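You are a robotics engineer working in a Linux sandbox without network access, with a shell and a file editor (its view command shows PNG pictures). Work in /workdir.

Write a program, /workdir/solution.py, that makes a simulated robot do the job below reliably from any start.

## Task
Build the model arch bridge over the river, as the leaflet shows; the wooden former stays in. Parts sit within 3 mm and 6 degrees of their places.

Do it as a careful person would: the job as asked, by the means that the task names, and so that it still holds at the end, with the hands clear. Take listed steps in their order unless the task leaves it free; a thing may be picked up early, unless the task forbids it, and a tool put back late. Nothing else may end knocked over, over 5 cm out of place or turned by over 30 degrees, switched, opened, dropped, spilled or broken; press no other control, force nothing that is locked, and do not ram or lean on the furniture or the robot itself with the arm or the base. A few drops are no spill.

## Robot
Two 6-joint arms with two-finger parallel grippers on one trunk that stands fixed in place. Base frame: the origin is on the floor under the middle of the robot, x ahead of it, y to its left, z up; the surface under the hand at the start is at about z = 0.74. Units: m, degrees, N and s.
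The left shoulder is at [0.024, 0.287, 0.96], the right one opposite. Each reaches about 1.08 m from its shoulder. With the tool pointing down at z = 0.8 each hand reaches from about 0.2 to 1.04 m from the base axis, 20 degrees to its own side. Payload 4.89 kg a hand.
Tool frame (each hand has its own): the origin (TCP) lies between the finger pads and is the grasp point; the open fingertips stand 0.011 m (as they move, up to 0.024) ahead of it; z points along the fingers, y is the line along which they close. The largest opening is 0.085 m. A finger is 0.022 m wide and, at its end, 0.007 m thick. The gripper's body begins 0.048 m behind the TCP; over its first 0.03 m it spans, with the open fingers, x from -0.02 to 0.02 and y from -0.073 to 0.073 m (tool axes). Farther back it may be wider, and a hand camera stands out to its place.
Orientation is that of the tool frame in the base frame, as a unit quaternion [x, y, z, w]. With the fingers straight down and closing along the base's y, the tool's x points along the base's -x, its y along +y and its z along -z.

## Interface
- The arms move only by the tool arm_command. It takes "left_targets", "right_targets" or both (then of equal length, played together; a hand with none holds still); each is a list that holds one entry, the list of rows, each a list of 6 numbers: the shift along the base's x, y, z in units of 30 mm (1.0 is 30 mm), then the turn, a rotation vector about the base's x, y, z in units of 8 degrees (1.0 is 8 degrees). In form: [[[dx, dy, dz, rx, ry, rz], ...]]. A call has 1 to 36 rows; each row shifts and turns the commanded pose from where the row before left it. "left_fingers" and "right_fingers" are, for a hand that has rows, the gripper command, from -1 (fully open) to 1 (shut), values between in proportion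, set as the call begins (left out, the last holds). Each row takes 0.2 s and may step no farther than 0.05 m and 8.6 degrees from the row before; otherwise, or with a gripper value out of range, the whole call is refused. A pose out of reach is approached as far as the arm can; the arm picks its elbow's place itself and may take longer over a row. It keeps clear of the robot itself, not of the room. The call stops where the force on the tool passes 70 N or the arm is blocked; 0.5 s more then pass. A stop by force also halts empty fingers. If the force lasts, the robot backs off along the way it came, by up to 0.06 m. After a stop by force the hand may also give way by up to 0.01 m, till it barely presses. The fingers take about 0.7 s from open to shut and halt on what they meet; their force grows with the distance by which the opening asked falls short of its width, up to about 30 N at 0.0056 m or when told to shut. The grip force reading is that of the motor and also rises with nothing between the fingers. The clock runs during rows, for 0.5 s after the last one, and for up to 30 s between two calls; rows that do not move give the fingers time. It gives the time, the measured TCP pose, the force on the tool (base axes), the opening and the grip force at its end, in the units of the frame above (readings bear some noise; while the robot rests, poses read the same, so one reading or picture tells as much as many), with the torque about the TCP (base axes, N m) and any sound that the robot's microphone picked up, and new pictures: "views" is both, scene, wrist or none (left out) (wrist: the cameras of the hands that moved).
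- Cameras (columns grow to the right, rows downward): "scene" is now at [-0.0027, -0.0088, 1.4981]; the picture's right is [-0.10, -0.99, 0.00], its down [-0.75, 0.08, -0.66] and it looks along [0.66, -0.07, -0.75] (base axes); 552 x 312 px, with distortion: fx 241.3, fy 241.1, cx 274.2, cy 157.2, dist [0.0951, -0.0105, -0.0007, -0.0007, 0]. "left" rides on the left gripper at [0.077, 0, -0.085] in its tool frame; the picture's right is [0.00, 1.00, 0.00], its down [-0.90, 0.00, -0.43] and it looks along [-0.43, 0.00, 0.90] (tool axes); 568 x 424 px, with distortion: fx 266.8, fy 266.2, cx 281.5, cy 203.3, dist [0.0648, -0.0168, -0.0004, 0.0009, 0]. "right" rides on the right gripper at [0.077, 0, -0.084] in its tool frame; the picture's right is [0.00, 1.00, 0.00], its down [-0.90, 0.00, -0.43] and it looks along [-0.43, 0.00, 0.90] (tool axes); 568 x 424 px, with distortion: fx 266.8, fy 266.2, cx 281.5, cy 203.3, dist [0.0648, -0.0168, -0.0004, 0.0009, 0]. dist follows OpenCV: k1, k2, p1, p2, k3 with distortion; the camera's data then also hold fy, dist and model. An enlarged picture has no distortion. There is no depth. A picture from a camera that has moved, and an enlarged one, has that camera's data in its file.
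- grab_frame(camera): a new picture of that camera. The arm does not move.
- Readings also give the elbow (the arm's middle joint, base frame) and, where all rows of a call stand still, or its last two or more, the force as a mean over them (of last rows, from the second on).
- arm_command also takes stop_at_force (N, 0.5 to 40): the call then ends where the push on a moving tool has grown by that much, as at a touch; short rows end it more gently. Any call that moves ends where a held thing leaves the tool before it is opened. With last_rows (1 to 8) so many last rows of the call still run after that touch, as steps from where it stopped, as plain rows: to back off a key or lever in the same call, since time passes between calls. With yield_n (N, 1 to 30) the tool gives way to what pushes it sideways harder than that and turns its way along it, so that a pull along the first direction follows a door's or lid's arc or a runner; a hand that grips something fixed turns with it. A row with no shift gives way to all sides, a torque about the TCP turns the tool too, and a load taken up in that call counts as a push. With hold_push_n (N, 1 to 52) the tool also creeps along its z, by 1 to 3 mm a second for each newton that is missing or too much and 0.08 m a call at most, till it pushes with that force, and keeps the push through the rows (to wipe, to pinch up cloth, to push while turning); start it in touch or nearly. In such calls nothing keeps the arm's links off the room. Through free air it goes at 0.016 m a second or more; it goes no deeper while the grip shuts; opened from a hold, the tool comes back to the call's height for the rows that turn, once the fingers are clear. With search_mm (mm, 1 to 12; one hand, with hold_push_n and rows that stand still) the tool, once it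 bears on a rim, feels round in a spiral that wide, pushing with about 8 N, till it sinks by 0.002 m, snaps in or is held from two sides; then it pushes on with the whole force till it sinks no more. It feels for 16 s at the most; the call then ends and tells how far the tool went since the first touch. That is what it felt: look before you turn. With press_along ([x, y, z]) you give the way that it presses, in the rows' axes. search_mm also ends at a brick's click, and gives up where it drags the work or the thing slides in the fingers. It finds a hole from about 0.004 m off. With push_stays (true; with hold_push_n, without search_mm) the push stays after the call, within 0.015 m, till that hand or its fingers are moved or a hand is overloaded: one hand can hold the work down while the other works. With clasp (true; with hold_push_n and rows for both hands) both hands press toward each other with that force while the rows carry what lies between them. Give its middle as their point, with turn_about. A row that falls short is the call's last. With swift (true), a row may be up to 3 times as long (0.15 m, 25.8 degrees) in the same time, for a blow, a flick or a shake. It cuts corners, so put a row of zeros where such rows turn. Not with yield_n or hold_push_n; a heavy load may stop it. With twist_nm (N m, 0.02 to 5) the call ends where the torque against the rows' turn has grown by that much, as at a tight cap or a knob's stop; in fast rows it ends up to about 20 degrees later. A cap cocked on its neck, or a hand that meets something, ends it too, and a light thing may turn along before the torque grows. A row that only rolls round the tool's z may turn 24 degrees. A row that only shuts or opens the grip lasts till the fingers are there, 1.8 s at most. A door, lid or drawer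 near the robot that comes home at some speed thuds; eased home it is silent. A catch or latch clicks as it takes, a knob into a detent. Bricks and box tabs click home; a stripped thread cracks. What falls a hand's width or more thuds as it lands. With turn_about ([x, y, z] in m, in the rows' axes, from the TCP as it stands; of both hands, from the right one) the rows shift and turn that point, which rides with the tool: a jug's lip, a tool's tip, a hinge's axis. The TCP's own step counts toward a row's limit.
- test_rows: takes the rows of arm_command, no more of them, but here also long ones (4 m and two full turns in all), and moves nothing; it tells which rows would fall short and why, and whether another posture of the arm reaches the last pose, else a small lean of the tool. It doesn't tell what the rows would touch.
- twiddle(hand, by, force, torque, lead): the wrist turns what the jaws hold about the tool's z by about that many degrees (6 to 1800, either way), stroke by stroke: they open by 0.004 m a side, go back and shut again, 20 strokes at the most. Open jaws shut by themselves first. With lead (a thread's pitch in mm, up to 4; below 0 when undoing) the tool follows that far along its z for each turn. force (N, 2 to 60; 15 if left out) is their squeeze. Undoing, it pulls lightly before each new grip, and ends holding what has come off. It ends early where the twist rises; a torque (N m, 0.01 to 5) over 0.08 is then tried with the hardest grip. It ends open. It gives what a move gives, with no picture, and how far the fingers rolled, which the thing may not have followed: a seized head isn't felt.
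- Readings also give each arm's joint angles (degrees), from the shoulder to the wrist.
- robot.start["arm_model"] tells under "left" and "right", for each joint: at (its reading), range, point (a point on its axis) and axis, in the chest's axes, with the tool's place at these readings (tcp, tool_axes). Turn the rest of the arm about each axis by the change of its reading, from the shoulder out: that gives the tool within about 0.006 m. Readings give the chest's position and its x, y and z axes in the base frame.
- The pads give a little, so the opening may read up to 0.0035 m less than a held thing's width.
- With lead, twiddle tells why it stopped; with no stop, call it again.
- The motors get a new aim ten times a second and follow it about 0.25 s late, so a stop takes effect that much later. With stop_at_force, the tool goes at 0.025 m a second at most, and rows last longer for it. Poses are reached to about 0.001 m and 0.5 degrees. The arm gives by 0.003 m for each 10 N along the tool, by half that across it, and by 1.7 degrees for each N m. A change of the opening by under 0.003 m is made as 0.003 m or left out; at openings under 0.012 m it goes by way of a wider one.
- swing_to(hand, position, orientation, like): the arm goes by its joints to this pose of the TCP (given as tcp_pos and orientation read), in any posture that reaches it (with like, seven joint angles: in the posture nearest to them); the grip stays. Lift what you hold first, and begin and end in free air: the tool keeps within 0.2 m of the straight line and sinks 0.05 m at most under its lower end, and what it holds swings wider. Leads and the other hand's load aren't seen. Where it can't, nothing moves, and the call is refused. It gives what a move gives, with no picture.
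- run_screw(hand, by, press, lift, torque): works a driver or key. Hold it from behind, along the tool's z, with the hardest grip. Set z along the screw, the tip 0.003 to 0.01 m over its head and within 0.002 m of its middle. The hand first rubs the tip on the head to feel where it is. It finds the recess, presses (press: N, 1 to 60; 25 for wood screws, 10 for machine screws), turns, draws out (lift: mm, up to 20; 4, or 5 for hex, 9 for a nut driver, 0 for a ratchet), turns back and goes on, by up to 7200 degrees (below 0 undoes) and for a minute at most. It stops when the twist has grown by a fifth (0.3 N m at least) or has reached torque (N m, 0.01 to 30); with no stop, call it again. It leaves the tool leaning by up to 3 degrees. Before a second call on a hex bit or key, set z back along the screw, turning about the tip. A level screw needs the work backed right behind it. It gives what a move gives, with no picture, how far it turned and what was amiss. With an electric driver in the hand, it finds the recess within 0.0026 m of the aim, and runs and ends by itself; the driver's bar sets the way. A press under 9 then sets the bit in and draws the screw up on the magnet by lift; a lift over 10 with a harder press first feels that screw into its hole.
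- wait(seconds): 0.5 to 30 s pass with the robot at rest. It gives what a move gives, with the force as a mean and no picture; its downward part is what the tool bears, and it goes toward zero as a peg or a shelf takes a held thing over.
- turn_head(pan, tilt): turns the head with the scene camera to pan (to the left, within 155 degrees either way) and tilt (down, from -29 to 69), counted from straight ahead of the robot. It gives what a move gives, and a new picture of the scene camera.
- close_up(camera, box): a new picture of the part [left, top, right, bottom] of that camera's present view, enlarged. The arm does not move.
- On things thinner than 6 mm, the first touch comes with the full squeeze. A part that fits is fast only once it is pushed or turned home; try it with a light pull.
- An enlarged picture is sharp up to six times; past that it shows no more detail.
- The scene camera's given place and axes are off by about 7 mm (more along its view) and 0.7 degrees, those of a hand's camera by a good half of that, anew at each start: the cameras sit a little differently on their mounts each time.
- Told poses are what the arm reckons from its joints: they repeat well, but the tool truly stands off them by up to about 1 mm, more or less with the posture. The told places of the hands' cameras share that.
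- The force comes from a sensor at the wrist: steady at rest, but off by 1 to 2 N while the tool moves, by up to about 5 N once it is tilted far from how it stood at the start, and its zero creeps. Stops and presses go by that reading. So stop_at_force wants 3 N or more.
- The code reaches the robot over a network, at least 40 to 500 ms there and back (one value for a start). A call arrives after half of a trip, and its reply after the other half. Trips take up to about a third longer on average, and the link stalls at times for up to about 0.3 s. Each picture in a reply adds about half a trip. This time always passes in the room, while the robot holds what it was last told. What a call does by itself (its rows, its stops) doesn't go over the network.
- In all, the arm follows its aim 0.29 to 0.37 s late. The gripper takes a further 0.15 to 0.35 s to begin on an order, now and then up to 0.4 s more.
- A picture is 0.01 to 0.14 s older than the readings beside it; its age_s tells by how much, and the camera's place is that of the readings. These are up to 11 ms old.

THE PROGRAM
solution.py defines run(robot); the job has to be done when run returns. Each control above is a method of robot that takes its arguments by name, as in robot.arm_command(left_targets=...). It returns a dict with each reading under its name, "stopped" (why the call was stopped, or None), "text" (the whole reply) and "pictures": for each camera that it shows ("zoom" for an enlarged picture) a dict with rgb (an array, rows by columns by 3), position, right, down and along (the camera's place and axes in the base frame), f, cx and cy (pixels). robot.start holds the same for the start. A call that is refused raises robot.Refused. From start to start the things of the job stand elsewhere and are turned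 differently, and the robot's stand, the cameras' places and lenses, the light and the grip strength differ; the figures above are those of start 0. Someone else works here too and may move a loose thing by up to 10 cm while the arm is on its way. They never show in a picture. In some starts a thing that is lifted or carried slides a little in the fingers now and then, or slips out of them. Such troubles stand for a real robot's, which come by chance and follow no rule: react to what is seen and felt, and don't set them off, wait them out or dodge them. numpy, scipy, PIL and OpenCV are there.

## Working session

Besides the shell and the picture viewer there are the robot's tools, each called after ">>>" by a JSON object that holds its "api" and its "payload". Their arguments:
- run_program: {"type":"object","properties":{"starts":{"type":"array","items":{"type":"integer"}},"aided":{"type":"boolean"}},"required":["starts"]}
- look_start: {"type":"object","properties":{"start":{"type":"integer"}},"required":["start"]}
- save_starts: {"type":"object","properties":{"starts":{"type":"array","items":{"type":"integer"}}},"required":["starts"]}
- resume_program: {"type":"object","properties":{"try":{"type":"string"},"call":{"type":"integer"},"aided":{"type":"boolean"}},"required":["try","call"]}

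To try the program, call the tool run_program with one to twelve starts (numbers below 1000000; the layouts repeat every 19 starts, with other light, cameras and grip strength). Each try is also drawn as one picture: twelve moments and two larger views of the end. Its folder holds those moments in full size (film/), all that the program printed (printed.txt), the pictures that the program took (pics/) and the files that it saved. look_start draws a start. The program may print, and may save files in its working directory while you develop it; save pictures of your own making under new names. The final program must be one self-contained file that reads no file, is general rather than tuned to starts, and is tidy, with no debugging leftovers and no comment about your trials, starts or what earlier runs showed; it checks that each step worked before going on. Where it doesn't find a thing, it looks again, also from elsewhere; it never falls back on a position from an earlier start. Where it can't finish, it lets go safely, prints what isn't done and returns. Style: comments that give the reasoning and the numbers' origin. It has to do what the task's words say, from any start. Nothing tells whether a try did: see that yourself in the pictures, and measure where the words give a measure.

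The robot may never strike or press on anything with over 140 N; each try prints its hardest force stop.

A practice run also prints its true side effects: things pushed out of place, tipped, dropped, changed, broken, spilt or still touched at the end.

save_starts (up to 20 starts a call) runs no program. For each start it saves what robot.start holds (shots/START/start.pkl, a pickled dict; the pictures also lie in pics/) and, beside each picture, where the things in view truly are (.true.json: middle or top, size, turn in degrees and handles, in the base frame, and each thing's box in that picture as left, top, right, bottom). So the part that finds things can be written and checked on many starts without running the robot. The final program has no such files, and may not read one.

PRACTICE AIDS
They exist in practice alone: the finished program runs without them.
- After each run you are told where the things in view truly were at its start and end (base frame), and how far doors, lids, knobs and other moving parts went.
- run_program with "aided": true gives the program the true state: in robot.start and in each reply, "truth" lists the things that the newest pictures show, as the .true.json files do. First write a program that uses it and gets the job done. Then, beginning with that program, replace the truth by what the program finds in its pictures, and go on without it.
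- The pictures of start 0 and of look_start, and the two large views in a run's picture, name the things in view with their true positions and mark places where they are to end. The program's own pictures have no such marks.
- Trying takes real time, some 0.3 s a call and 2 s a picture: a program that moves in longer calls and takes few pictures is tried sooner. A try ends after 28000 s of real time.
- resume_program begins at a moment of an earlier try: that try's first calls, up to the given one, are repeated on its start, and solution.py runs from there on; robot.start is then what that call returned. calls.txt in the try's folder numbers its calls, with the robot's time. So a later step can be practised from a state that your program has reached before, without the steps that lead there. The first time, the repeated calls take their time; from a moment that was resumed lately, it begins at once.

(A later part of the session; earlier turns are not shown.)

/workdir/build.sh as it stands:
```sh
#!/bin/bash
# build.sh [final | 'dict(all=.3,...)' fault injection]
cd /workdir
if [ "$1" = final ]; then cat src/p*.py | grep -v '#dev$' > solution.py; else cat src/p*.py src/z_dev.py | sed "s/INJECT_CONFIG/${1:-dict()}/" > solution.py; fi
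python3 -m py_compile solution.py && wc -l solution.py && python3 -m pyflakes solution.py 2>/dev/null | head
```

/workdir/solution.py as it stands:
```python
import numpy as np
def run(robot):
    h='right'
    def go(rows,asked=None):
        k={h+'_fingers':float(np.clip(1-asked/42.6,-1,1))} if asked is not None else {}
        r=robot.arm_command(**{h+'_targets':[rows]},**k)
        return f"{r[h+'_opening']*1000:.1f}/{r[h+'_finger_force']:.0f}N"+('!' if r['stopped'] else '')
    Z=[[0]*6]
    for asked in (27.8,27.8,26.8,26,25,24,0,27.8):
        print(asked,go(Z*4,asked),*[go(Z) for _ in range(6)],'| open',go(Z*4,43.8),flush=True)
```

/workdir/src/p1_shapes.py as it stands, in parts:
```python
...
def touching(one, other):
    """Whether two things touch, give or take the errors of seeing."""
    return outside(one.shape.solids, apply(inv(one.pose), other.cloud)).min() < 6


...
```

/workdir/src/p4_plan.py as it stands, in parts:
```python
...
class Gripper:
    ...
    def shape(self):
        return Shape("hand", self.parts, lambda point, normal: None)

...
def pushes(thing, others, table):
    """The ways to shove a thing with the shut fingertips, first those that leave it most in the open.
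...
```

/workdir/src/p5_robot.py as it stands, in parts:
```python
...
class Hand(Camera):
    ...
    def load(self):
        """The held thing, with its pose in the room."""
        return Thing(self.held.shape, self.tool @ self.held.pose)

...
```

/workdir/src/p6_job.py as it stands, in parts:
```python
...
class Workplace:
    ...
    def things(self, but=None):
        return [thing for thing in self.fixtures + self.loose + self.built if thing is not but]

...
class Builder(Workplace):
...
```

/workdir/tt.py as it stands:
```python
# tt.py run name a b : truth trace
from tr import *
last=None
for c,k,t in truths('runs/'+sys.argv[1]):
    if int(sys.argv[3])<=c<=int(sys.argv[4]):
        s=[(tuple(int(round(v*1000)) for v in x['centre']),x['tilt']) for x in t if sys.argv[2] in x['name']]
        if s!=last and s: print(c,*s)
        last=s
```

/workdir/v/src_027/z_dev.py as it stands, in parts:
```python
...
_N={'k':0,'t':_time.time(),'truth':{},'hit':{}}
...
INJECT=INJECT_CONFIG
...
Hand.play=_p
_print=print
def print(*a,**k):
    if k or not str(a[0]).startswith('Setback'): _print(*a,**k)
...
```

```bash
cd /workdir && mkdir -p v/r83 && python3 - <<'EOF'
import pickle,numpy as np,shutil
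d='runs/031_start83/'
A=pickle.load(open(d+'n019_stock.pkl','rb'))['things'];B=pickle.load(open(d+'n048_stock.pkl','rb'))['things']
fx=A[:4];loose=[t for t in A[4:] if t[0] not in('abutment','former')];built=[t for t in B if t[0]=='abutment']
for k in range(3):
    p=pickle.load(open(d+f'n{48+k:03d}_stock.pkl','rb'));p['things']=fx+loose+built;e=list(p['extra']);e[3]=np.array([870,160,740.]);e[4:6]=4,len(loose);p['extra']=tuple(e)
    pickle.dump(p,open(f'v/r83/n{k+1:03d}_stock.pkl','wb'))
shutil.copy(d+'log.txt','v/r83/log.txt');print(len(loose),len(built))
EOF
./build.sh "dict(resume=('..\/v\/r83',1))"; grep -n "^INJECT" solution.py
```

```text
12 2
2398 solution.py
2341:INJECT=dict(resume=('../v/r83',1))
```

>>> {"api": "resume_program", "payload": {"try": "030_start83", "call": 119, "aided": true}}

```text
start 83: the program ran to its end; ended at 1310 s after 393 calls; force stops 0; side effects: none; picture: runs/033_start83/film.png
truly, at the start (base frame, m): brick abutment middle [0.72, 0.208, 0.765], turned 175.0 degrees; curved brick spandrel middle [0.798, 0.182, 0.763], turned 102.0 degrees; brick abutment middle [0.621, -0.129, 0.765], turned 165.0 degrees; curved brick spandrel middle [0.721, -0.121, 0.763], turned 141.0 degrees; wooden arch former middle [0.883, 0.171, 0.77], turned -86.0 degrees; brick arch segment middle [0.693, 0.009, 0.749], turned 17.0 degrees; brick arch segment middle [0.609, 0.019, 0.749], turned -49.0 degrees; brick arch segment middle [0.944, 0.143, 0.749], turned -155.0 degrees; brick arch segment middle [0.602, 0.147, 0.749], turned 57.0 degrees; keystone middle [0.761, -0.274, 0.749], turned -37.0 degrees; road deck middle [0.938, -0.109, 0.746], turned -85.0 degrees; parapet wall middle [0.845, 0.272, 0.751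], turned 5.0 degrees; parapet wall middle [0.733, -0.343, 0.751], turned -7.0 degrees; model poplar tree middle [0.962, -0.28, 0.791], turned 89.0 degrees; model poplar tree middle [0.514, -0.102, 0.791], turned 137.0 degrees; plastered partition middle [0.711, -0.433, 0.79], turned -90.0 degrees
truly, at the end (base frame, m): brick abutment middle [0.805, -0.11, 0.773], turned -90.0 degrees; curved brick spandrel middle [0.806, 0.038, 0.815], turned 90.0 degrees; brick abutment middle [0.806, 0.05, 0.773], turned 90.0 degrees; curved brick spandrel middle [0.806, -0.099, 0.815], turned -90.0 degrees; wooden arch former middle [0.806, -0.03, 0.78], turned -90.0 degrees; brick arch segment middle [0.806, -0.057, 0.813], turned -90.0 degrees; brick arch segment middle [0.807, -0.078, 0.797], turned -90.0 degrees; brick arch segment middle [0.805, -0.003, 0.813], turned -90.0 degrees; brick arch segment middle [0.805, 0.018, 0.797], turned -90.0 degrees; keystone middle [0.806, -0.031, 0.819], turned 90.0 degrees; road deck middle [0.806, -0.03, 0.834], turned -90.0 degrees; parapet wall middle [0.786, -0.03, 0.846], turned -90.0 degrees; parapet wall middle [0.827, -0.03, 0.846], turned -90.0 degrees; door panel middle [0.711, -0.523, 0.775], turned -90.0 degrees
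```

```bash
cd /workdir; grep -E "TROUBLE|move (former|tree)|push|drag|missing|doubtful|CRASH|stopped|end " runs/033_start83/log.txt | cut -c1-200; python3 t40.py | tail -1; tail -32 runs/033_start83/log.txt | grep -E "placed |recheck tree" | cut -c1-200; python3 tt.py 033_start83 tree 380 400 | tail -3
```

```text
[16 358s 197r] missing #4 former 0.88 [844. 169. 772.]; [0]
[30 402s 220r] TROUBLE no former can be brought to its seat
[48 440s 255r] missing #11 former 0.85 [844. 170. 772.]; [0]
[48 440s 257r] TROUBLE no former can be brought to its seat
[62 487s 295r] missing #15 former 0.85 [844. 170. 772.]; [0]
[62 487s 298r] push former left [796.19 165.63 805.83] [ 0.  0. -1.] [43.86  3.56  0.  ]
[67 521s 315r] TROUBLE the former had to be shoved clear
[83 548s 348r] missing #19 former 0.88 [867. 171. 770.]; [0]
[99 599s 373r] move former left [866.7  171.46 769.63] 0 2.88 to [805.3  -30.05 749.83] [ 0.01 -0.07 -1.  ] [-0.   -0.07 -1.  ] 46 46
[183 791s 507r] TROUBLE the arch segment doesn't look right in its seat
[220 884s 572r] stopped right stopped in row 11 (right hand): the held thing left the tool; the comm [ 1.1  0.3 -0.2] [ 685.99 -172.71  847.48] 0.00
[220 884s 572r] TROUBLE the spandrel is no longer in the fingers
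[236 911s 607r] missing #60 spandrel 0.86 [ 679. -206.  763.]; [0]
[339 1176s 823r] move tree left [ 513.46 -102.76  790.84] 0 0.02 to [859.3   61.95 743.83] [-0.  0. -1.] [-0.  0. -1.] 43.80 43.80
[356 1226s 863r] move tree right [ 962.38 -279.81  790.82] 0 4.10 to [ 859.31 -122.05  743.83] [ 0.13  0.04 -0.99] [-0.13  0.04 -0.99] 43.80 43.80
[389 1310s 923r] end 15 262
033_start83 29.1l 29.6r
[356 1226s 859r] placed #92 0.97 1.60 [-0.79 -0.37 -0.14] [ 0.51 -0.64  1.03]
[374 1276s 900r] placed #97 0.93 1.60 [ 0.94 -0.19 -0.6 ] [-0.09  0.62  1.07]
[389 1310s 921r] recheck tree True 0.76 1.95 0.95 1.53 1.13 False
[389 1310s 921r] recheck tree True 0.65 1.89 0.94 1.07 0.64 False
380 ((861, -122, 795), 1) ((859, 61, 795), 0)
```

```bash
cd /workdir && cp -r src v/src_033 && python3 - <<'EOF'
s=open('src/z_dev.py').read()
s=s.replace("_print=print\n","""_choices=Builder.choices
def _c(self,shape,seats):
    if INJECT.get('push') and self.setbacks and shape.name not in _N.setdefault('pushed',set()):
        for t in [t for t in self.loose if t.shape is shape and any(touching(o,t) for o in self.things(t))]:
            w=next(pushes(t,self.things(t),self.table),None)
            if w: _N['pushed'].add(shape.name);yield functools.partial(self.push,t,*w)
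    yield from _choices(self,shape,seats)
Builder.choices=_c
_print=print
""")
open('src/z_dev.py','w').write(s)
EOF
./build.sh 'dict(all=.2,at=(0,.85),push=1,most=4)'
```

```text
2406 solution.py
```

>>> {"api": "run_program", "payload": {"starts": [87,88,89,90,91,92,93,94], "aided": true}}

```text
start 87: the program ran to its end; ended at 1478 s after 524 calls; force stops 0; side effects: none; picture: runs/034_start87/film.png
truly, at the start (base frame, m): brick abutment middle [0.619, 0.187, 0.765], turned 156.0 degrees; curved brick spandrel middle [0.706, 0.177, 0.763], turned 83.0 degrees; brick abutment middle [0.677, -0.243, 0.765], turned -97.0 degrees; curved brick spandrel middle [0.448, -0.022, 0.763], turned -29.0 degrees; wooden arch former middle [0.801, 0.175, 0.77], turned -80.0 degrees; brick arch segment middle [0.585, 0.053, 0.749], turned 83.0 degrees; brick arch segment middle [0.53, -0.289, 0.749], turned 117.0 degrees; brick arch segment middle [0.524, 0.12, 0.749], turned 54.0 degrees; brick arch segment middle [0.604, -0.203, 0.749], turned 35.0 degrees; keystone middle [0.533, -0.084, 0.749], turned 1.0 degrees; road deck middle [0.83, -0.01, 0.746], turned -85.0 degrees; parapet wall middle [0.778, 0.267, 0.751], turned 10.0 degrees; parapet wall middle [0.756, -0.326, 0.751], turned 166.0 degrees; model poplar tree middle [0.593, -0.102, 0.791], turned 108.0 degrees; model poplar tree middle [0.719, -0.157, 0.791], turned -154.0 degrees; plastered partition middle [0.611, -0.433, 0.79], turned -90.0 degrees
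truly, at the end (base frame, m): brick abutment middle [0.706, 0.05, 0.773], turned 90.0 degrees; curved brick spandrel middle [0.706, -0.098, 0.815], turned -90.0 degrees; brick abutment middle [0.706, -0.11, 0.773], turned -90.0 degrees; curved brick spandrel middle [0.706, 0.038, 0.815], turned 91.0 degrees; wooden arch former middle [0.706, -0.03, 0.78], turned 90.0 degrees; brick arch segment middle [0.706, -0.079, 0.797], turned 90.0 degrees; brick arch segment middle [0.706, -0.003, 0.813], turned 90.0 degrees; brick arch segment middle [0.707, 0.018, 0.797], turned 90.0 degrees; brick arch segment middle [0.705, -0.057, 0.813], turned 90.0 degrees; keystone middle [0.706, -0.03, 0.819], turned 90.0 degrees; road deck middle [0.705, -0.03, 0.834], turned -90.0 degrees; parapet wall middle [0.725, -0.03, 0.846], turned -90.0 degrees; parapet wall middle [0.685, -0.031, 0.846], turned 90.0 degrees; model poplar tree middle [0.759, -0.122, 0.795], turned -105.0 degrees; model poplar tree middle [0.76, 0.062, 0.795], turned -18.0 degrees; door panel middle [0.611, -0.523, 0.775], turned -90.0 degrees

start 88: the program ran to its end; ended at 1232 s after 416 calls; force stops 0; side effects: none; picture: runs/034_start88/film.png
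truly, at the start (base frame, m): brick abutment middle [0.722, 0.298, 0.765], turned -147.0 degrees; curved brick spandrel middle [0.618, 0.275, 0.763], turned 120.0 degrees; brick abutment middle [0.732, -0.187, 0.765], turned -104.0 degrees; curved brick spandrel middle [0.8, -0.145, 0.763], turned 91.0 degrees; wooden arch former middle [0.906, 0.26, 0.77], turned 91.0 degrees; brick arch segment middle [0.629, 0.11, 0.749], turned -138.0 degrees; brick arch segment middle [0.553, -0.176, 0.749], turned 50.0 degrees; brick arch segment middle [0.844, 0.272, 0.749], turned -168.0 degrees; brick arch segment middle [0.621, -0.017, 0.749], turned 62.0 degrees; keystone middle [0.696, -0.075, 0.749], turned 100.0 degrees; road deck middle [0.941, 0.07, 0.746], turned -90.0 degrees; parapet wall middle [0.72, 0.104, 0.751], turned 88.0 degrees; parapet wall middle [0.886, 0.059, 0.751], turned -90.0 degrees; model poplar tree middle [0.924, -0.157, 0.791], turned 136.0 degrees; model poplar tree middle [0.577, -0.086, 0.791], turned -1.0 degrees; plastered partition middle [0.711, -0.333, 0.79], turned -90.0 degrees
truly, at the end (base frame, m): brick abutment middle [0.806, -0.01, 0.773], turned -90.0 degrees; curved brick spandrel middle [0.806, 0.001, 0.815], turned -90.0 degrees; brick abutment middle [0.806, 0.15, 0.773], turned 90.0 degrees; curved brick spandrel middle [0.806, 0.137, 0.815], turned 90.0 degrees; wooden arch former middle [0.806, 0.07, 0.78], turned 90.0 degrees; brick arch segment middle [0.807, 0.097, 0.813], turned -90.0 degrees; brick arch segment middle [0.806, 0.043, 0.813], turned 90.0 degrees; brick arch segment middle [0.806, 0.118, 0.797], turned -90.0 degrees; brick arch segment middle [0.807, 0.022, 0.797], turned 90.0 degrees; keystone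 middle [0.807, 0.069, 0.819], turned -90.0 degrees; road deck middle [0.807, 0.07, 0.834], turned -90.0 degrees; parapet wall middle [0.827, 0.07, 0.846], turned -90.0 degrees; parapet wall middle [0.787, 0.069, 0.846], turned -90.0 degrees; model poplar tree middle [0.86, -0.022, 0.795], turned 111.0 degrees; model poplar tree middle [0.859, 0.162, 0.795], turned -133.0 degrees

start 89: the program ran to its end; ended at 2263 s after 785 calls; force stops 0; side effects: none; picture: runs/034_start89/film.png
truly, at the start (base frame, m): brick abutment middle [0.628, 0.183, 0.765], turned -2.0 degrees; curved brick spandrel middle [0.783, 0.098, 0.763], turned 7.0 degrees; brick abutment middle [0.604, -0.248, 0.765], turned -152.0 degrees; curved brick spandrel middle [0.786, -0.3, 0.763], turned 167.0 degrees; wooden arch former middle [0.575, 0.046, 0.77], turned 82.0 degrees; brick arch segment middle [0.685, 0.053, 0.749], turned -64.0 degrees; brick arch segment middle [0.558, -0.118, 0.749], turned -80.0 degrees; brick arch segment middle [0.629, -0.17, 0.749], turned -69.0 degrees; brick arch segment middle [0.663, -0.085, 0.749], turned -40.0 degrees; keystone middle [0.913, 0.137, 0.749], turned -166.0 degrees; road deck middle [0.933, -0.029, 0.746], turned 104.0 degrees; parapet wall middle [0.892, 0.205, 0.751], turned 12.0 degrees; parapet wall middle [0.791, -0.387, 0.751], turned 175.0 degrees; model poplar tree middle [0.687, -0.335, 0.791], turned -42.0 degrees; model poplar tree middle [0.913, -0.206, 0.791], turned -123.0 degrees; plastered partition middle [0.711, -0.483, 0.79], turned -90.0 degrees
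truly, at the end (base frame, m): brick abutment middle [0.805, -0.16, 0.773], turned -90.0 degrees; curved brick spandrel middle [0.805, -0.012, 0.815], turned 90.0 degrees; brick abutment middle [0.805, 0.0, 0.773], turned 90.0 degrees; curved brick spandrel middle [0.805, -0.148, 0.815], turned -90.0 degrees; wooden arch former middle [0.806, -0.08, 0.78], turned -90.0 degrees; brick arch segment middle [0.806, -0.053, 0.813], turned -90.0 degrees; brick arch segment middle [0.806, -0.107, 0.813], turned 90.0 degrees; brick arch segment middle [0.806, -0.128, 0.797], turned -90.0 degrees; brick arch segment middle [0.806, -0.032, 0.797], turned 90.0 degrees; keystone middle [0.806, -0.08, 0.819], turned 90.0 degrees; road deck middle [0.804, -0.079, 0.834], turned 90.0 degrees; parapet wall middle [0.784, -0.079, 0.846], turned -90.0 degrees; parapet wall middle [0.824, -0.079, 0.846], turned 90.0 degrees; model poplar tree middle [0.86, 0.012, 0.795], turned 27.0 degrees; door panel middle [0.711, -0.573, 0.775], turned -90.0 degrees; plastered partition middle [0.711, -0.483, 0.79], turned -90.0 degrees

start 90: the program ran to its end; ended at 2091 s after 700 calls; force stops 0; side effects: none; picture: runs/034_start90/film.png
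truly, at the start (base frame, m): brick abutment middle [0.853, 0.138, 0.765], turned 15.0 degrees; curved brick spandrel middle [0.601, 0.088, 0.763], turned 1.0 degrees; brick abutment middle [0.576, -0.257, 0.765], turned 162.0 degrees; curved brick spandrel middle [0.876, -0.306, 0.763], turned -92.0 degrees; wooden arch former middle [0.968, 0.115, 0.77], turned -127.0 degrees; brick arch segment middle [0.748, 0.045, 0.749], turned -111.0 degrees; brick arch segment middle [0.75, -0.042, 0.749], turned 22.0 degrees; brick arch segment middle [0.674, -0.044, 0.749], turned 24.0 degrees; brick arch segment middle [0.57, -0.163, 0.749], turned -8.0 degrees; keystone middle [1.0, -0.319, 0.749], turned 120.0 degrees; road deck middle [0.999, -0.11, 0.746], turned -91.0 degrees; parapet wall middle [0.863, 0.218, 0.751], turned -8.0 degrees; parapet wall middle [0.862, -0.384, 0.751], turned -7.0 degrees; model poplar tree middle [0.746, -0.146, 0.791], turned 136.0 degrees; model poplar tree middle [0.678, -0.124, 0.791], turned -91.0 degrees; plastered partition middle [0.761, -0.483, 0.79], turned -90.0 degrees
truly, at the end (base frame, m): brick abutment middle [0.856, 0.0, 0.773], turned 90.0 degrees; curved brick spandrel middle [0.856, -0.148, 0.815], turned -90.0 degrees; brick abutment middle [0.856, -0.16, 0.773], turned -90.0 degrees; curved brick spandrel middle [0.856, -0.012, 0.815], turned 90.0 degrees; wooden arch former middle [0.856, -0.08, 0.78], turned -90.0 degrees; brick arch segment middle [0.856, -0.032, 0.797], turned 90.0 degrees; brick arch segment middle [0.856, -0.054, 0.813], turned -90.0 degrees; brick arch segment middle [0.856, -0.107, 0.813], turned 90.0 degrees; brick arch segment middle [0.856, -0.129, 0.797], turned -90.0 degrees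; keystone middle [0.857, -0.081, 0.819], turned -90.0 degrees; road deck middle [0.856, -0.08, 0.834], turned -90.0 degrees; parapet wall middle [0.876, -0.08, 0.846], turned 90.0 degrees; parapet wall middle [0.837, -0.08, 0.846], turned 90.0 degrees; model poplar tree middle [0.91, 0.012, 0.795], turned 19.0 degrees; model poplar tree middle [0.908, -0.172, 0.795], turned 28.0 degrees

start 91: the program ran to its end; ended at 2003 s after 655 calls; force stops 0; side effects: none; picture: runs/034_start91/film.png
truly, at the start (base frame, m): brick abutment middle [0.634, 0.303, 0.765], turned 178.0 degrees; curved brick spandrel middle [0.85, 0.257, 0.763], turned 64.0 degrees; brick abutment middle [0.725, -0.27, 0.765], turned -136.0 degrees; curved brick spandrel middle [0.54, -0.305, 0.763], turned 52.0 degrees; wooden arch former middle [0.779, 0.229, 0.77], turned -90.0 degrees; brick arch segment middle [0.634, 0.235, 0.749], turned -41.0 degrees; brick arch segment middle [0.655, -0.154, 0.749], turned 64.0 degrees; brick arch segment middle [0.719, 0.238, 0.749], turned 158.0 degrees; brick arch segment middle [0.609, 0.142, 0.749], turned 92.0 degrees; keystone middle [0.53, 0.058, 0.749], turned 79.0 degrees; road deck middle [0.842, -0.066, 0.746], turned -89.0 degrees; parapet wall middle [0.512, 0.211, 0.751], turned 69.0 degrees; parapet wall middle [0.554, -0.132, 0.751], turned -99.0 degrees; model poplar tree middle [0.8, -0.313, 0.791], turned 173.0 degrees; model poplar tree middle [0.727, -0.17, 0.791], turned 53.0 degrees; plastered partition middle [0.611, -0.383, 0.79], turned -90.0 degrees
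truly, at the end (base frame, m): brick abutment middle [0.706, -0.06, 0.773], turned -90.0 degrees; curved brick spandrel middle [0.706, 0.088, 0.815], turned 90.0 degrees; brick abutment middle [0.706, 0.1, 0.773], turned 90.0 degrees; curved brick spandrel middle [0.706, -0.048, 0.815], turned -90.0 degrees; wooden arch former middle [0.706, 0.019, 0.78], turned 90.0 degrees; brick arch segment middle [0.706, 0.068, 0.797], turned 90.0 degrees; brick arch segment middle [0.706, 0.046, 0.813], turned 90.0 degrees; brick arch segment middle [0.706, -0.007, 0.813], turned 90.0 degrees; brick arch segment middle [0.707, -0.029, 0.797], turned 90.0 degrees; keystone middle [0.706, 0.019, 0.819], turned 90.0 degrees; road deck middle [0.707, 0.021, 0.834], turned 90.0 degrees; parapet wall middle [0.687, 0.021, 0.846], turned 90.0 degrees; parapet wall middle [0.727, 0.021, 0.846], turned 90.0 degrees; model poplar tree middle [0.758, -0.073, 0.795], turned 3.0 degrees; model poplar tree middle [0.759, 0.112, 0.795], turned -48.0 degrees; door panel middle [0.611, -0.473, 0.775], turned -90.0 degrees

start 92: the program ran to its end; ended at 5035 s after 1596 calls; force stops 0; side effects: ab tree0 on the floor; picture: runs/034_start92/film.png
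truly, at the start (base frame, m): brick abutment middle [0.469, 0.076, 0.765], turned 25.0 degrees; curved brick spandrel middle [0.585, 0.107, 0.763], turned 149.0 degrees; brick abutment middle [0.522, -0.244, 0.765], turned 172.0 degrees; curved brick spandrel middle [0.71, -0.239, 0.763], turned 91.0 degrees; wooden arch former middle [0.758, 0.171, 0.77], turned -56.0 degrees; brick arch segment middle [0.511, -0.115, 0.749], turned 134.0 degrees; brick arch segment middle [0.591, -0.291, 0.749], turned -15.0 degrees; brick arch segment middle [0.59, 0.001, 0.749], turned 8.0 degrees; brick arch segment middle [0.903, -0.271, 0.749], turned 52.0 degrees; keystone middle [0.592, -0.101, 0.749], turned 160.0 degrees; road deck middle [0.841, -0.02, 0.746], turned -86.0 degrees; parapet wall middle [0.705, 0.264, 0.751], turned -12.0 degrees; parapet wall middle [0.731, -0.324, 0.751], turned 0.0 degrees; model poplar tree middle [0.726, -0.362, 0.791], turned -38.0 degrees; model poplar tree middle [0.614, -0.191, 0.791], turned -147.0 degrees; plastered partition middle [0.611, -0.433, 0.79], turned -90.0 degrees
truly, at the end (base frame, m): brick abutment middle [0.705, -0.11, 0.773], turned -90.0 degrees; curved brick spandrel middle [0.705, -0.098, 0.815], turned -90.0 degrees; brick abutment middle [0.706, 0.05, 0.773], turned 90.0 degrees; curved brick spandrel middle [0.706, 0.038, 0.815], turned 90.0 degrees; wooden arch former middle [0.706, -0.03, 0.78], turned -90.0 degrees; brick arch segment middle [0.706, -0.003, 0.813], turned 90.0 degrees; brick arch segment middle [0.706, 0.018, 0.797], turned 90.0 degrees; brick arch segment middle [0.704, -0.078, 0.797], turned -90.0 degrees; brick arch segment middle [0.706, -0.057, 0.813], turned -90.0 degrees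; keystone middle [0.705, -0.031, 0.819], turned -90.0 degrees; road deck middle [0.706, -0.03, 0.834], turned -90.0 degrees; parapet wall middle [0.727, -0.03, 0.846], turned -90.0 degrees; parapet wall middle [0.687, -0.03, 0.846], turned 90.0 degrees; model poplar tree middle [0.755, 0.782, 0.015], turned -177.0 degrees; model poplar tree middle [0.76, -0.122, 0.795], turned 17.0 degrees; door panel middle [0.611, -0.523, 0.775], turned -90.0 degrees
Not done: 1 x tree.

start 93: the program ran to its end; ended at 1732 s after 659 calls; force stops 0; side effects: none; picture: runs/034_start93/film.png
truly, at the start (base frame, m): brick abutment middle [0.617, 0.293, 0.765], turned 90.0 degrees; curved brick spandrel middle [0.685, 0.332, 0.763], turned 84.0 degrees; brick abutment middle [0.62, -0.114, 0.765], turned -110.0 degrees; curved brick spandrel middle [0.698, -0.08, 0.763], turned 92.0 degrees; wooden arch former middle [0.824, 0.329, 0.77], turned 157.0 degrees; brick arch segment middle [0.585, 0.184, 0.749], turned -152.0 degrees; brick arch segment middle [0.469, -0.106, 0.749], turned -170.0 degrees; brick arch segment middle [0.496, 0.269, 0.749], turned -28.0 degrees; brick arch segment middle [0.615, 0.012, 0.749], turned 3.0 degrees; keystone middle [0.624, 0.116, 0.749], turned -172.0 degrees; road deck middle [0.835, 0.109, 0.746], turned -89.0 degrees; parapet wall middle [0.695, 0.416, 0.751], turned 4.0 degrees; parapet wall middle [0.763, -0.214, 0.751], turned 1.0 degrees; model poplar tree middle [0.841, -0.045, 0.791], turned 71.0 degrees; model poplar tree middle [0.829, -0.144, 0.791], turned 41.0 degrees; plastered partition middle [0.611, -0.283, 0.79], turned -90.0 degrees
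truly, at the end (base frame, m): brick abutment middle [0.706, 0.04, 0.773], turned -90.0 degrees; curved brick spandrel middle [0.706, 0.188, 0.815], turned 90.0 degrees; brick abutment middle [0.706, 0.2, 0.773], turned 90.0 degrees; curved brick spandrel middle [0.706, 0.052, 0.815], turned -90.0 degrees; wooden arch former middle [0.706, 0.12, 0.78], turned -90.0 degrees; brick arch segment middle [0.706, 0.168, 0.797], turned 90.0 degrees; brick arch segment middle [0.706, 0.071, 0.797], turned 90.0 degrees; brick arch segment middle [0.706, 0.147, 0.813], turned -90.0 degrees; brick arch segment middle [0.706, 0.093, 0.813], turned 90.0 degrees; keystone middle [0.706, 0.12, 0.819], turned -90.0 degrees; road deck middle [0.706, 0.121, 0.834], turned -90.0 degrees; parapet wall middle [0.726, 0.121, 0.846], turned 90.0 degrees; parapet wall middle [0.687, 0.121, 0.846], turned -90.0 degrees; model poplar tree middle [0.76, 0.028, 0.795], turned 55.0 degrees; model poplar tree middle [0.76, 0.212, 0.795], turned 115.0 degrees; door panel middle [0.611, -0.373, 0.775], turned -90.0 degrees

start 94: the program ran to its end; ended at 1075 s after 396 calls; force stops 0; side effects: none; picture: runs/034_start94/film.png
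truly, at the start (base frame, m): brick abutment middle [0.546, 0.176, 0.765], turned -162.0 degrees; curved brick spandrel middle [0.829, 0.344, 0.763], turned -165.0 degrees; brick abutment middle [0.578, -0.109, 0.765], turned 35.0 degrees; curved brick spandrel middle [0.783, -0.1, 0.763], turned 116.0 degrees; wooden arch former middle [0.646, 0.194, 0.77], turned -66.0 degrees; brick arch segment middle [0.686, 0.383, 0.749], turned 171.0 degrees; brick arch segment middle [0.663, -0.11, 0.749], turned -118.0 degrees; brick arch segment middle [0.942, 0.253, 0.749], turned -141.0 degrees; brick arch segment middle [0.708, 0.302, 0.749], turned 52.0 degrees; keystone middle [0.615, 0.081, 0.749], turned -150.0 degrees; road deck middle [0.941, 0.092, 0.746], turned -92.0 degrees; parapet wall middle [0.819, 0.406, 0.751], turned -2.0 degrees; parapet wall middle [0.881, -0.186, 0.751], turned 3.0 degrees; model poplar tree middle [0.862, 0.268, 0.791], turned 111.0 degrees; model poplar tree middle [0.989, -0.136, 0.791], turned -165.0 degrees; plastered partition middle [0.711, -0.283, 0.79], turned -90.0 degrees
truly, at the end (base frame, m): brick abutment middle [0.806, 0.04, 0.773], turned -90.0 degrees; curved brick spandrel middle [0.806, 0.188, 0.815], turned 90.0 degrees; brick abutment middle [0.806, 0.2, 0.773], turned 90.0 degrees; curved brick spandrel middle [0.806, 0.052, 0.815], turned -90.0 degrees; wooden arch former middle [0.806, 0.12, 0.78], turned 90.0 degrees; brick arch segment middle [0.807, 0.168, 0.797], turned -90.0 degrees; brick arch segment middle [0.806, 0.072, 0.797], turned 90.0 degrees; brick arch segment middle [0.805, 0.093, 0.813], turned 90.0 degrees; brick arch segment middle [0.807, 0.147, 0.813], turned 90.0 degrees;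 keystone middle [0.806, 0.12, 0.819], turned -90.0 degrees; road deck middle [0.807, 0.12, 0.834], turned -90.0 degrees; parapet wall middle [0.787, 0.121, 0.846], turned -90.0 degrees; parapet wall middle [0.827, 0.121, 0.846], turned 90.0 degrees; model poplar tree middle [0.859, 0.212, 0.795], turned -116.0 degrees; model poplar tree middle [0.86, 0.028, 0.795], turned -29.0 degrees
```

```bash
cd /workdir; for s in 87 88 89 90 91 92 93 94; do echo "$s: $(grep -E "INJECT|TROUBLE|\] push|\] drag |handover|CRASH" runs/034_start$s/log.txt | sed -E 's/^\[[^]]*\] //; s/INJECT ([a-z ]+) \[.*/INJ-\1/; s/(push|drag|handover) ([a-z ]+) (left|right).*/\1/; s/TROUBLE (the )?//; s/ is no longer in the fingers/ LOST/; s/ isn.t where it was thought to be/ GONE/; s/.* had to be shoved clear/ok/' | uniq -c | sed -E 's/^ +1 //; s/^ +//' | tr '\n' ';' | cut -c1-520)"; done; python3 t40.py | grep ^034; grep -nE "move tree|INJECT tree|shut 29|stopped|TROUBLE|missing.*tree|push" runs/034_start92/log.txt | sed -n '/move tree/,$p' | head -14 | cut -c1-210
```

```text
87: INJ-abutment;abutment LOST;INJ-former;former LOST;push;ok;former GONE;
88: INJ-arch segment;arch segment LOST;INJ-deck;deck LOST;push;ok;
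89: tree LOST;push;ok;INJ-tree;tree LOST;
90: INJ-abutment;abutment LOST;INJ-former;former LOST;push;ok;INJ-arch segment;arch segment LOST;INJ-spandrel;spandrel LOST;spandrel GONE;drag;tree doesn't look right in its seat;
91: INJ-abutment;abutment LOST;INJ-former;former LOST;push;ok;INJ-arch segment;arch segment LOST;INJ-keystone;keystone LOST;push;ok;
92: INJ-arch segment;arch segment LOST;INJ-tree;tree LOST;10 no tree is to be seen;
93: INJ-arch segment;2 arch segment LOST;INJ-tree;tree LOST;push;ok;
94: INJ-arch segment;arch segment LOST;arch segment GONE;
034_start87 29.1r 29.7r 29.7r
034_start88 29.0l 29.7r
034_start89 29.6r:LOST 29.6r:inj 29.6r 29.6r 29.6r 8.8l 29.6l 29.6l
034_start90 29.7r 29.7r 29.7r 29.7l
034_start91 29.6r 30.0r 29.6r 29.6r
034_start92 29.6r 29.6r:inj
034_start93 29.0r:inj 29.7r~4 29.0r 8.8r 29.7r 29.7l
034_start94 29.7l 29.3r 29.3l
169:[304 835s 692r] move tree right [ 613.65 -191.    791.27] 0 0.00 to [ 759.6  -122.02  744.28] [ 0. -0. -1.] [ 0.  0. -1.] 43.80 43.80
171:[309 852s 700r] shut 29.60 29.80 [ 0.1 -0.3 -0.8] [ 0.02  0.33 -0.49 -0.36  0.07  0.06]
179:[321 878s 721r] move tree right [ 725.61 -361.87  791.27] 0 0.00 to [759.59  61.98 744.28] [ 0.  0. -1.] [ 0.  0. -1.] 43.80 43.80
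181:[326 893s 729r] shut 29.60 29.80 [ 0.1  0.2 -0.7] [ 0.33 -0.21 -0.59 -0.09  0.31 -0.03]
182:[327 899s 734r] INJECT tree [800.78   6.31 876.07] 21 29
183:[329 903s 736r] TROUBLE the tree is no longer in the fingers
202:[426 1209s 1040r] TROUBLE no tree is to be seen
221:[519 1501s 1290r] TROUBLE no tree is to be seen
256:[652 1941s 1699r] TROUBLE no tree is to be seen
291:[787 2381s 2078r] TROUBLE no tree is to be seen
326:[920 2823s 2441r] TROUBLE no tree is to be seen
361:[1059 3276s 2799r] TROUBLE no tree is to be seen
396:[1192 3713s 3176r] TROUBLE no tree is to be seen
431:[1327 4143s 3536r] TROUBLE no tree is to be seen
```

```bash
cd /workdir && ls && cat build.sh && ./build.sh final && wc -l solution.py && awk 'length>120' solution.py | wc -l && grep -n -i -E "#dev|trial|start [0-9]|run 0|inject|debug|TODO" solution.py
```

```text
__pycache__
body.py
build.sh
cal0.pkl
cams.pkl
data.py
devlib.py
dv.py
ed.py
exp1.py
exp2.py
kin.py
leaf.pkl
lg.sh
m1.py
m2.py
meas.py
mont.py
mount0.pkl
o1.txt
o2.txt
ov.py
phys.py
pics
runs
shots
solution.py
src
start0
t1.py
t10.py
t11.py
t12.py
t13.py
t14.py
t15.py
t16.py
t17.py
t18.py
t19.py
t2.py
t20.py
t21.py
t22.py
t23.py
t24.py
t25.py
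t26.py
t27.py
t28.py
t29.py
t3.py
t30.py
t31.py
t32.py
t33.py
t34.py
t35.py
t36.py
t37.py
t38.py
t39.py
t4.py
t40.py
t41.py
t42.py
t44.py
t45.py
t5.py
t6.py
t7.py
t8.py
t9.py
tr.py
tt.py
v
vw.py
#!/bin/bash
# build.sh [final | 'dict(all=.3,...)' fault injection]
cd /workdir
if [ "$1" = final ]; then cat src/p*.py | grep -v '#dev$' > solution.py; else cat src/p*.py src/z_dev.py | sed "s/INJECT_CONFIG/${1:-dict()}/" > solution.py; fi
python3 -m py_compile solution.py && wc -l solution.py && python3 -m pyflakes solution.py 2>/dev/null | head
2303 solution.py
2303 solution.py
0
518:    def misses(trial):
521:             * edges.across).sum(1) for (view, camera, thing), edges in zip(arrange(trial), found) if edges])
1370:            if len(ahead):  # the shut fingers are 28 mm thick, and start 6 mm clear
```

```bash
cd /workdir && python3 tt.py 034_start92 tree 320 345 2>&1 | head -60; ls runs 2>/dev/null | tail -20
```

```text
320 ((726, -362, 791), 0) ((760, -122, 795), 0)
327 ((802, 6, 876), 0) ((760, -122, 795), 0)
328 ((789, 185, 755), 90) ((760, -122, 795), 0)
329 ((755, 782, 15), 88) ((760, -122, 795), 0)
029_start81
030_start1241
030_start40377
030_start82
030_start83
030_start84
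030_start85
030_start86
030_start905112
031_start83
032_start83
033_start83
034_start87
034_start88
034_start89
034_start90
034_start91
034_start92
034_start93
034_start94
```

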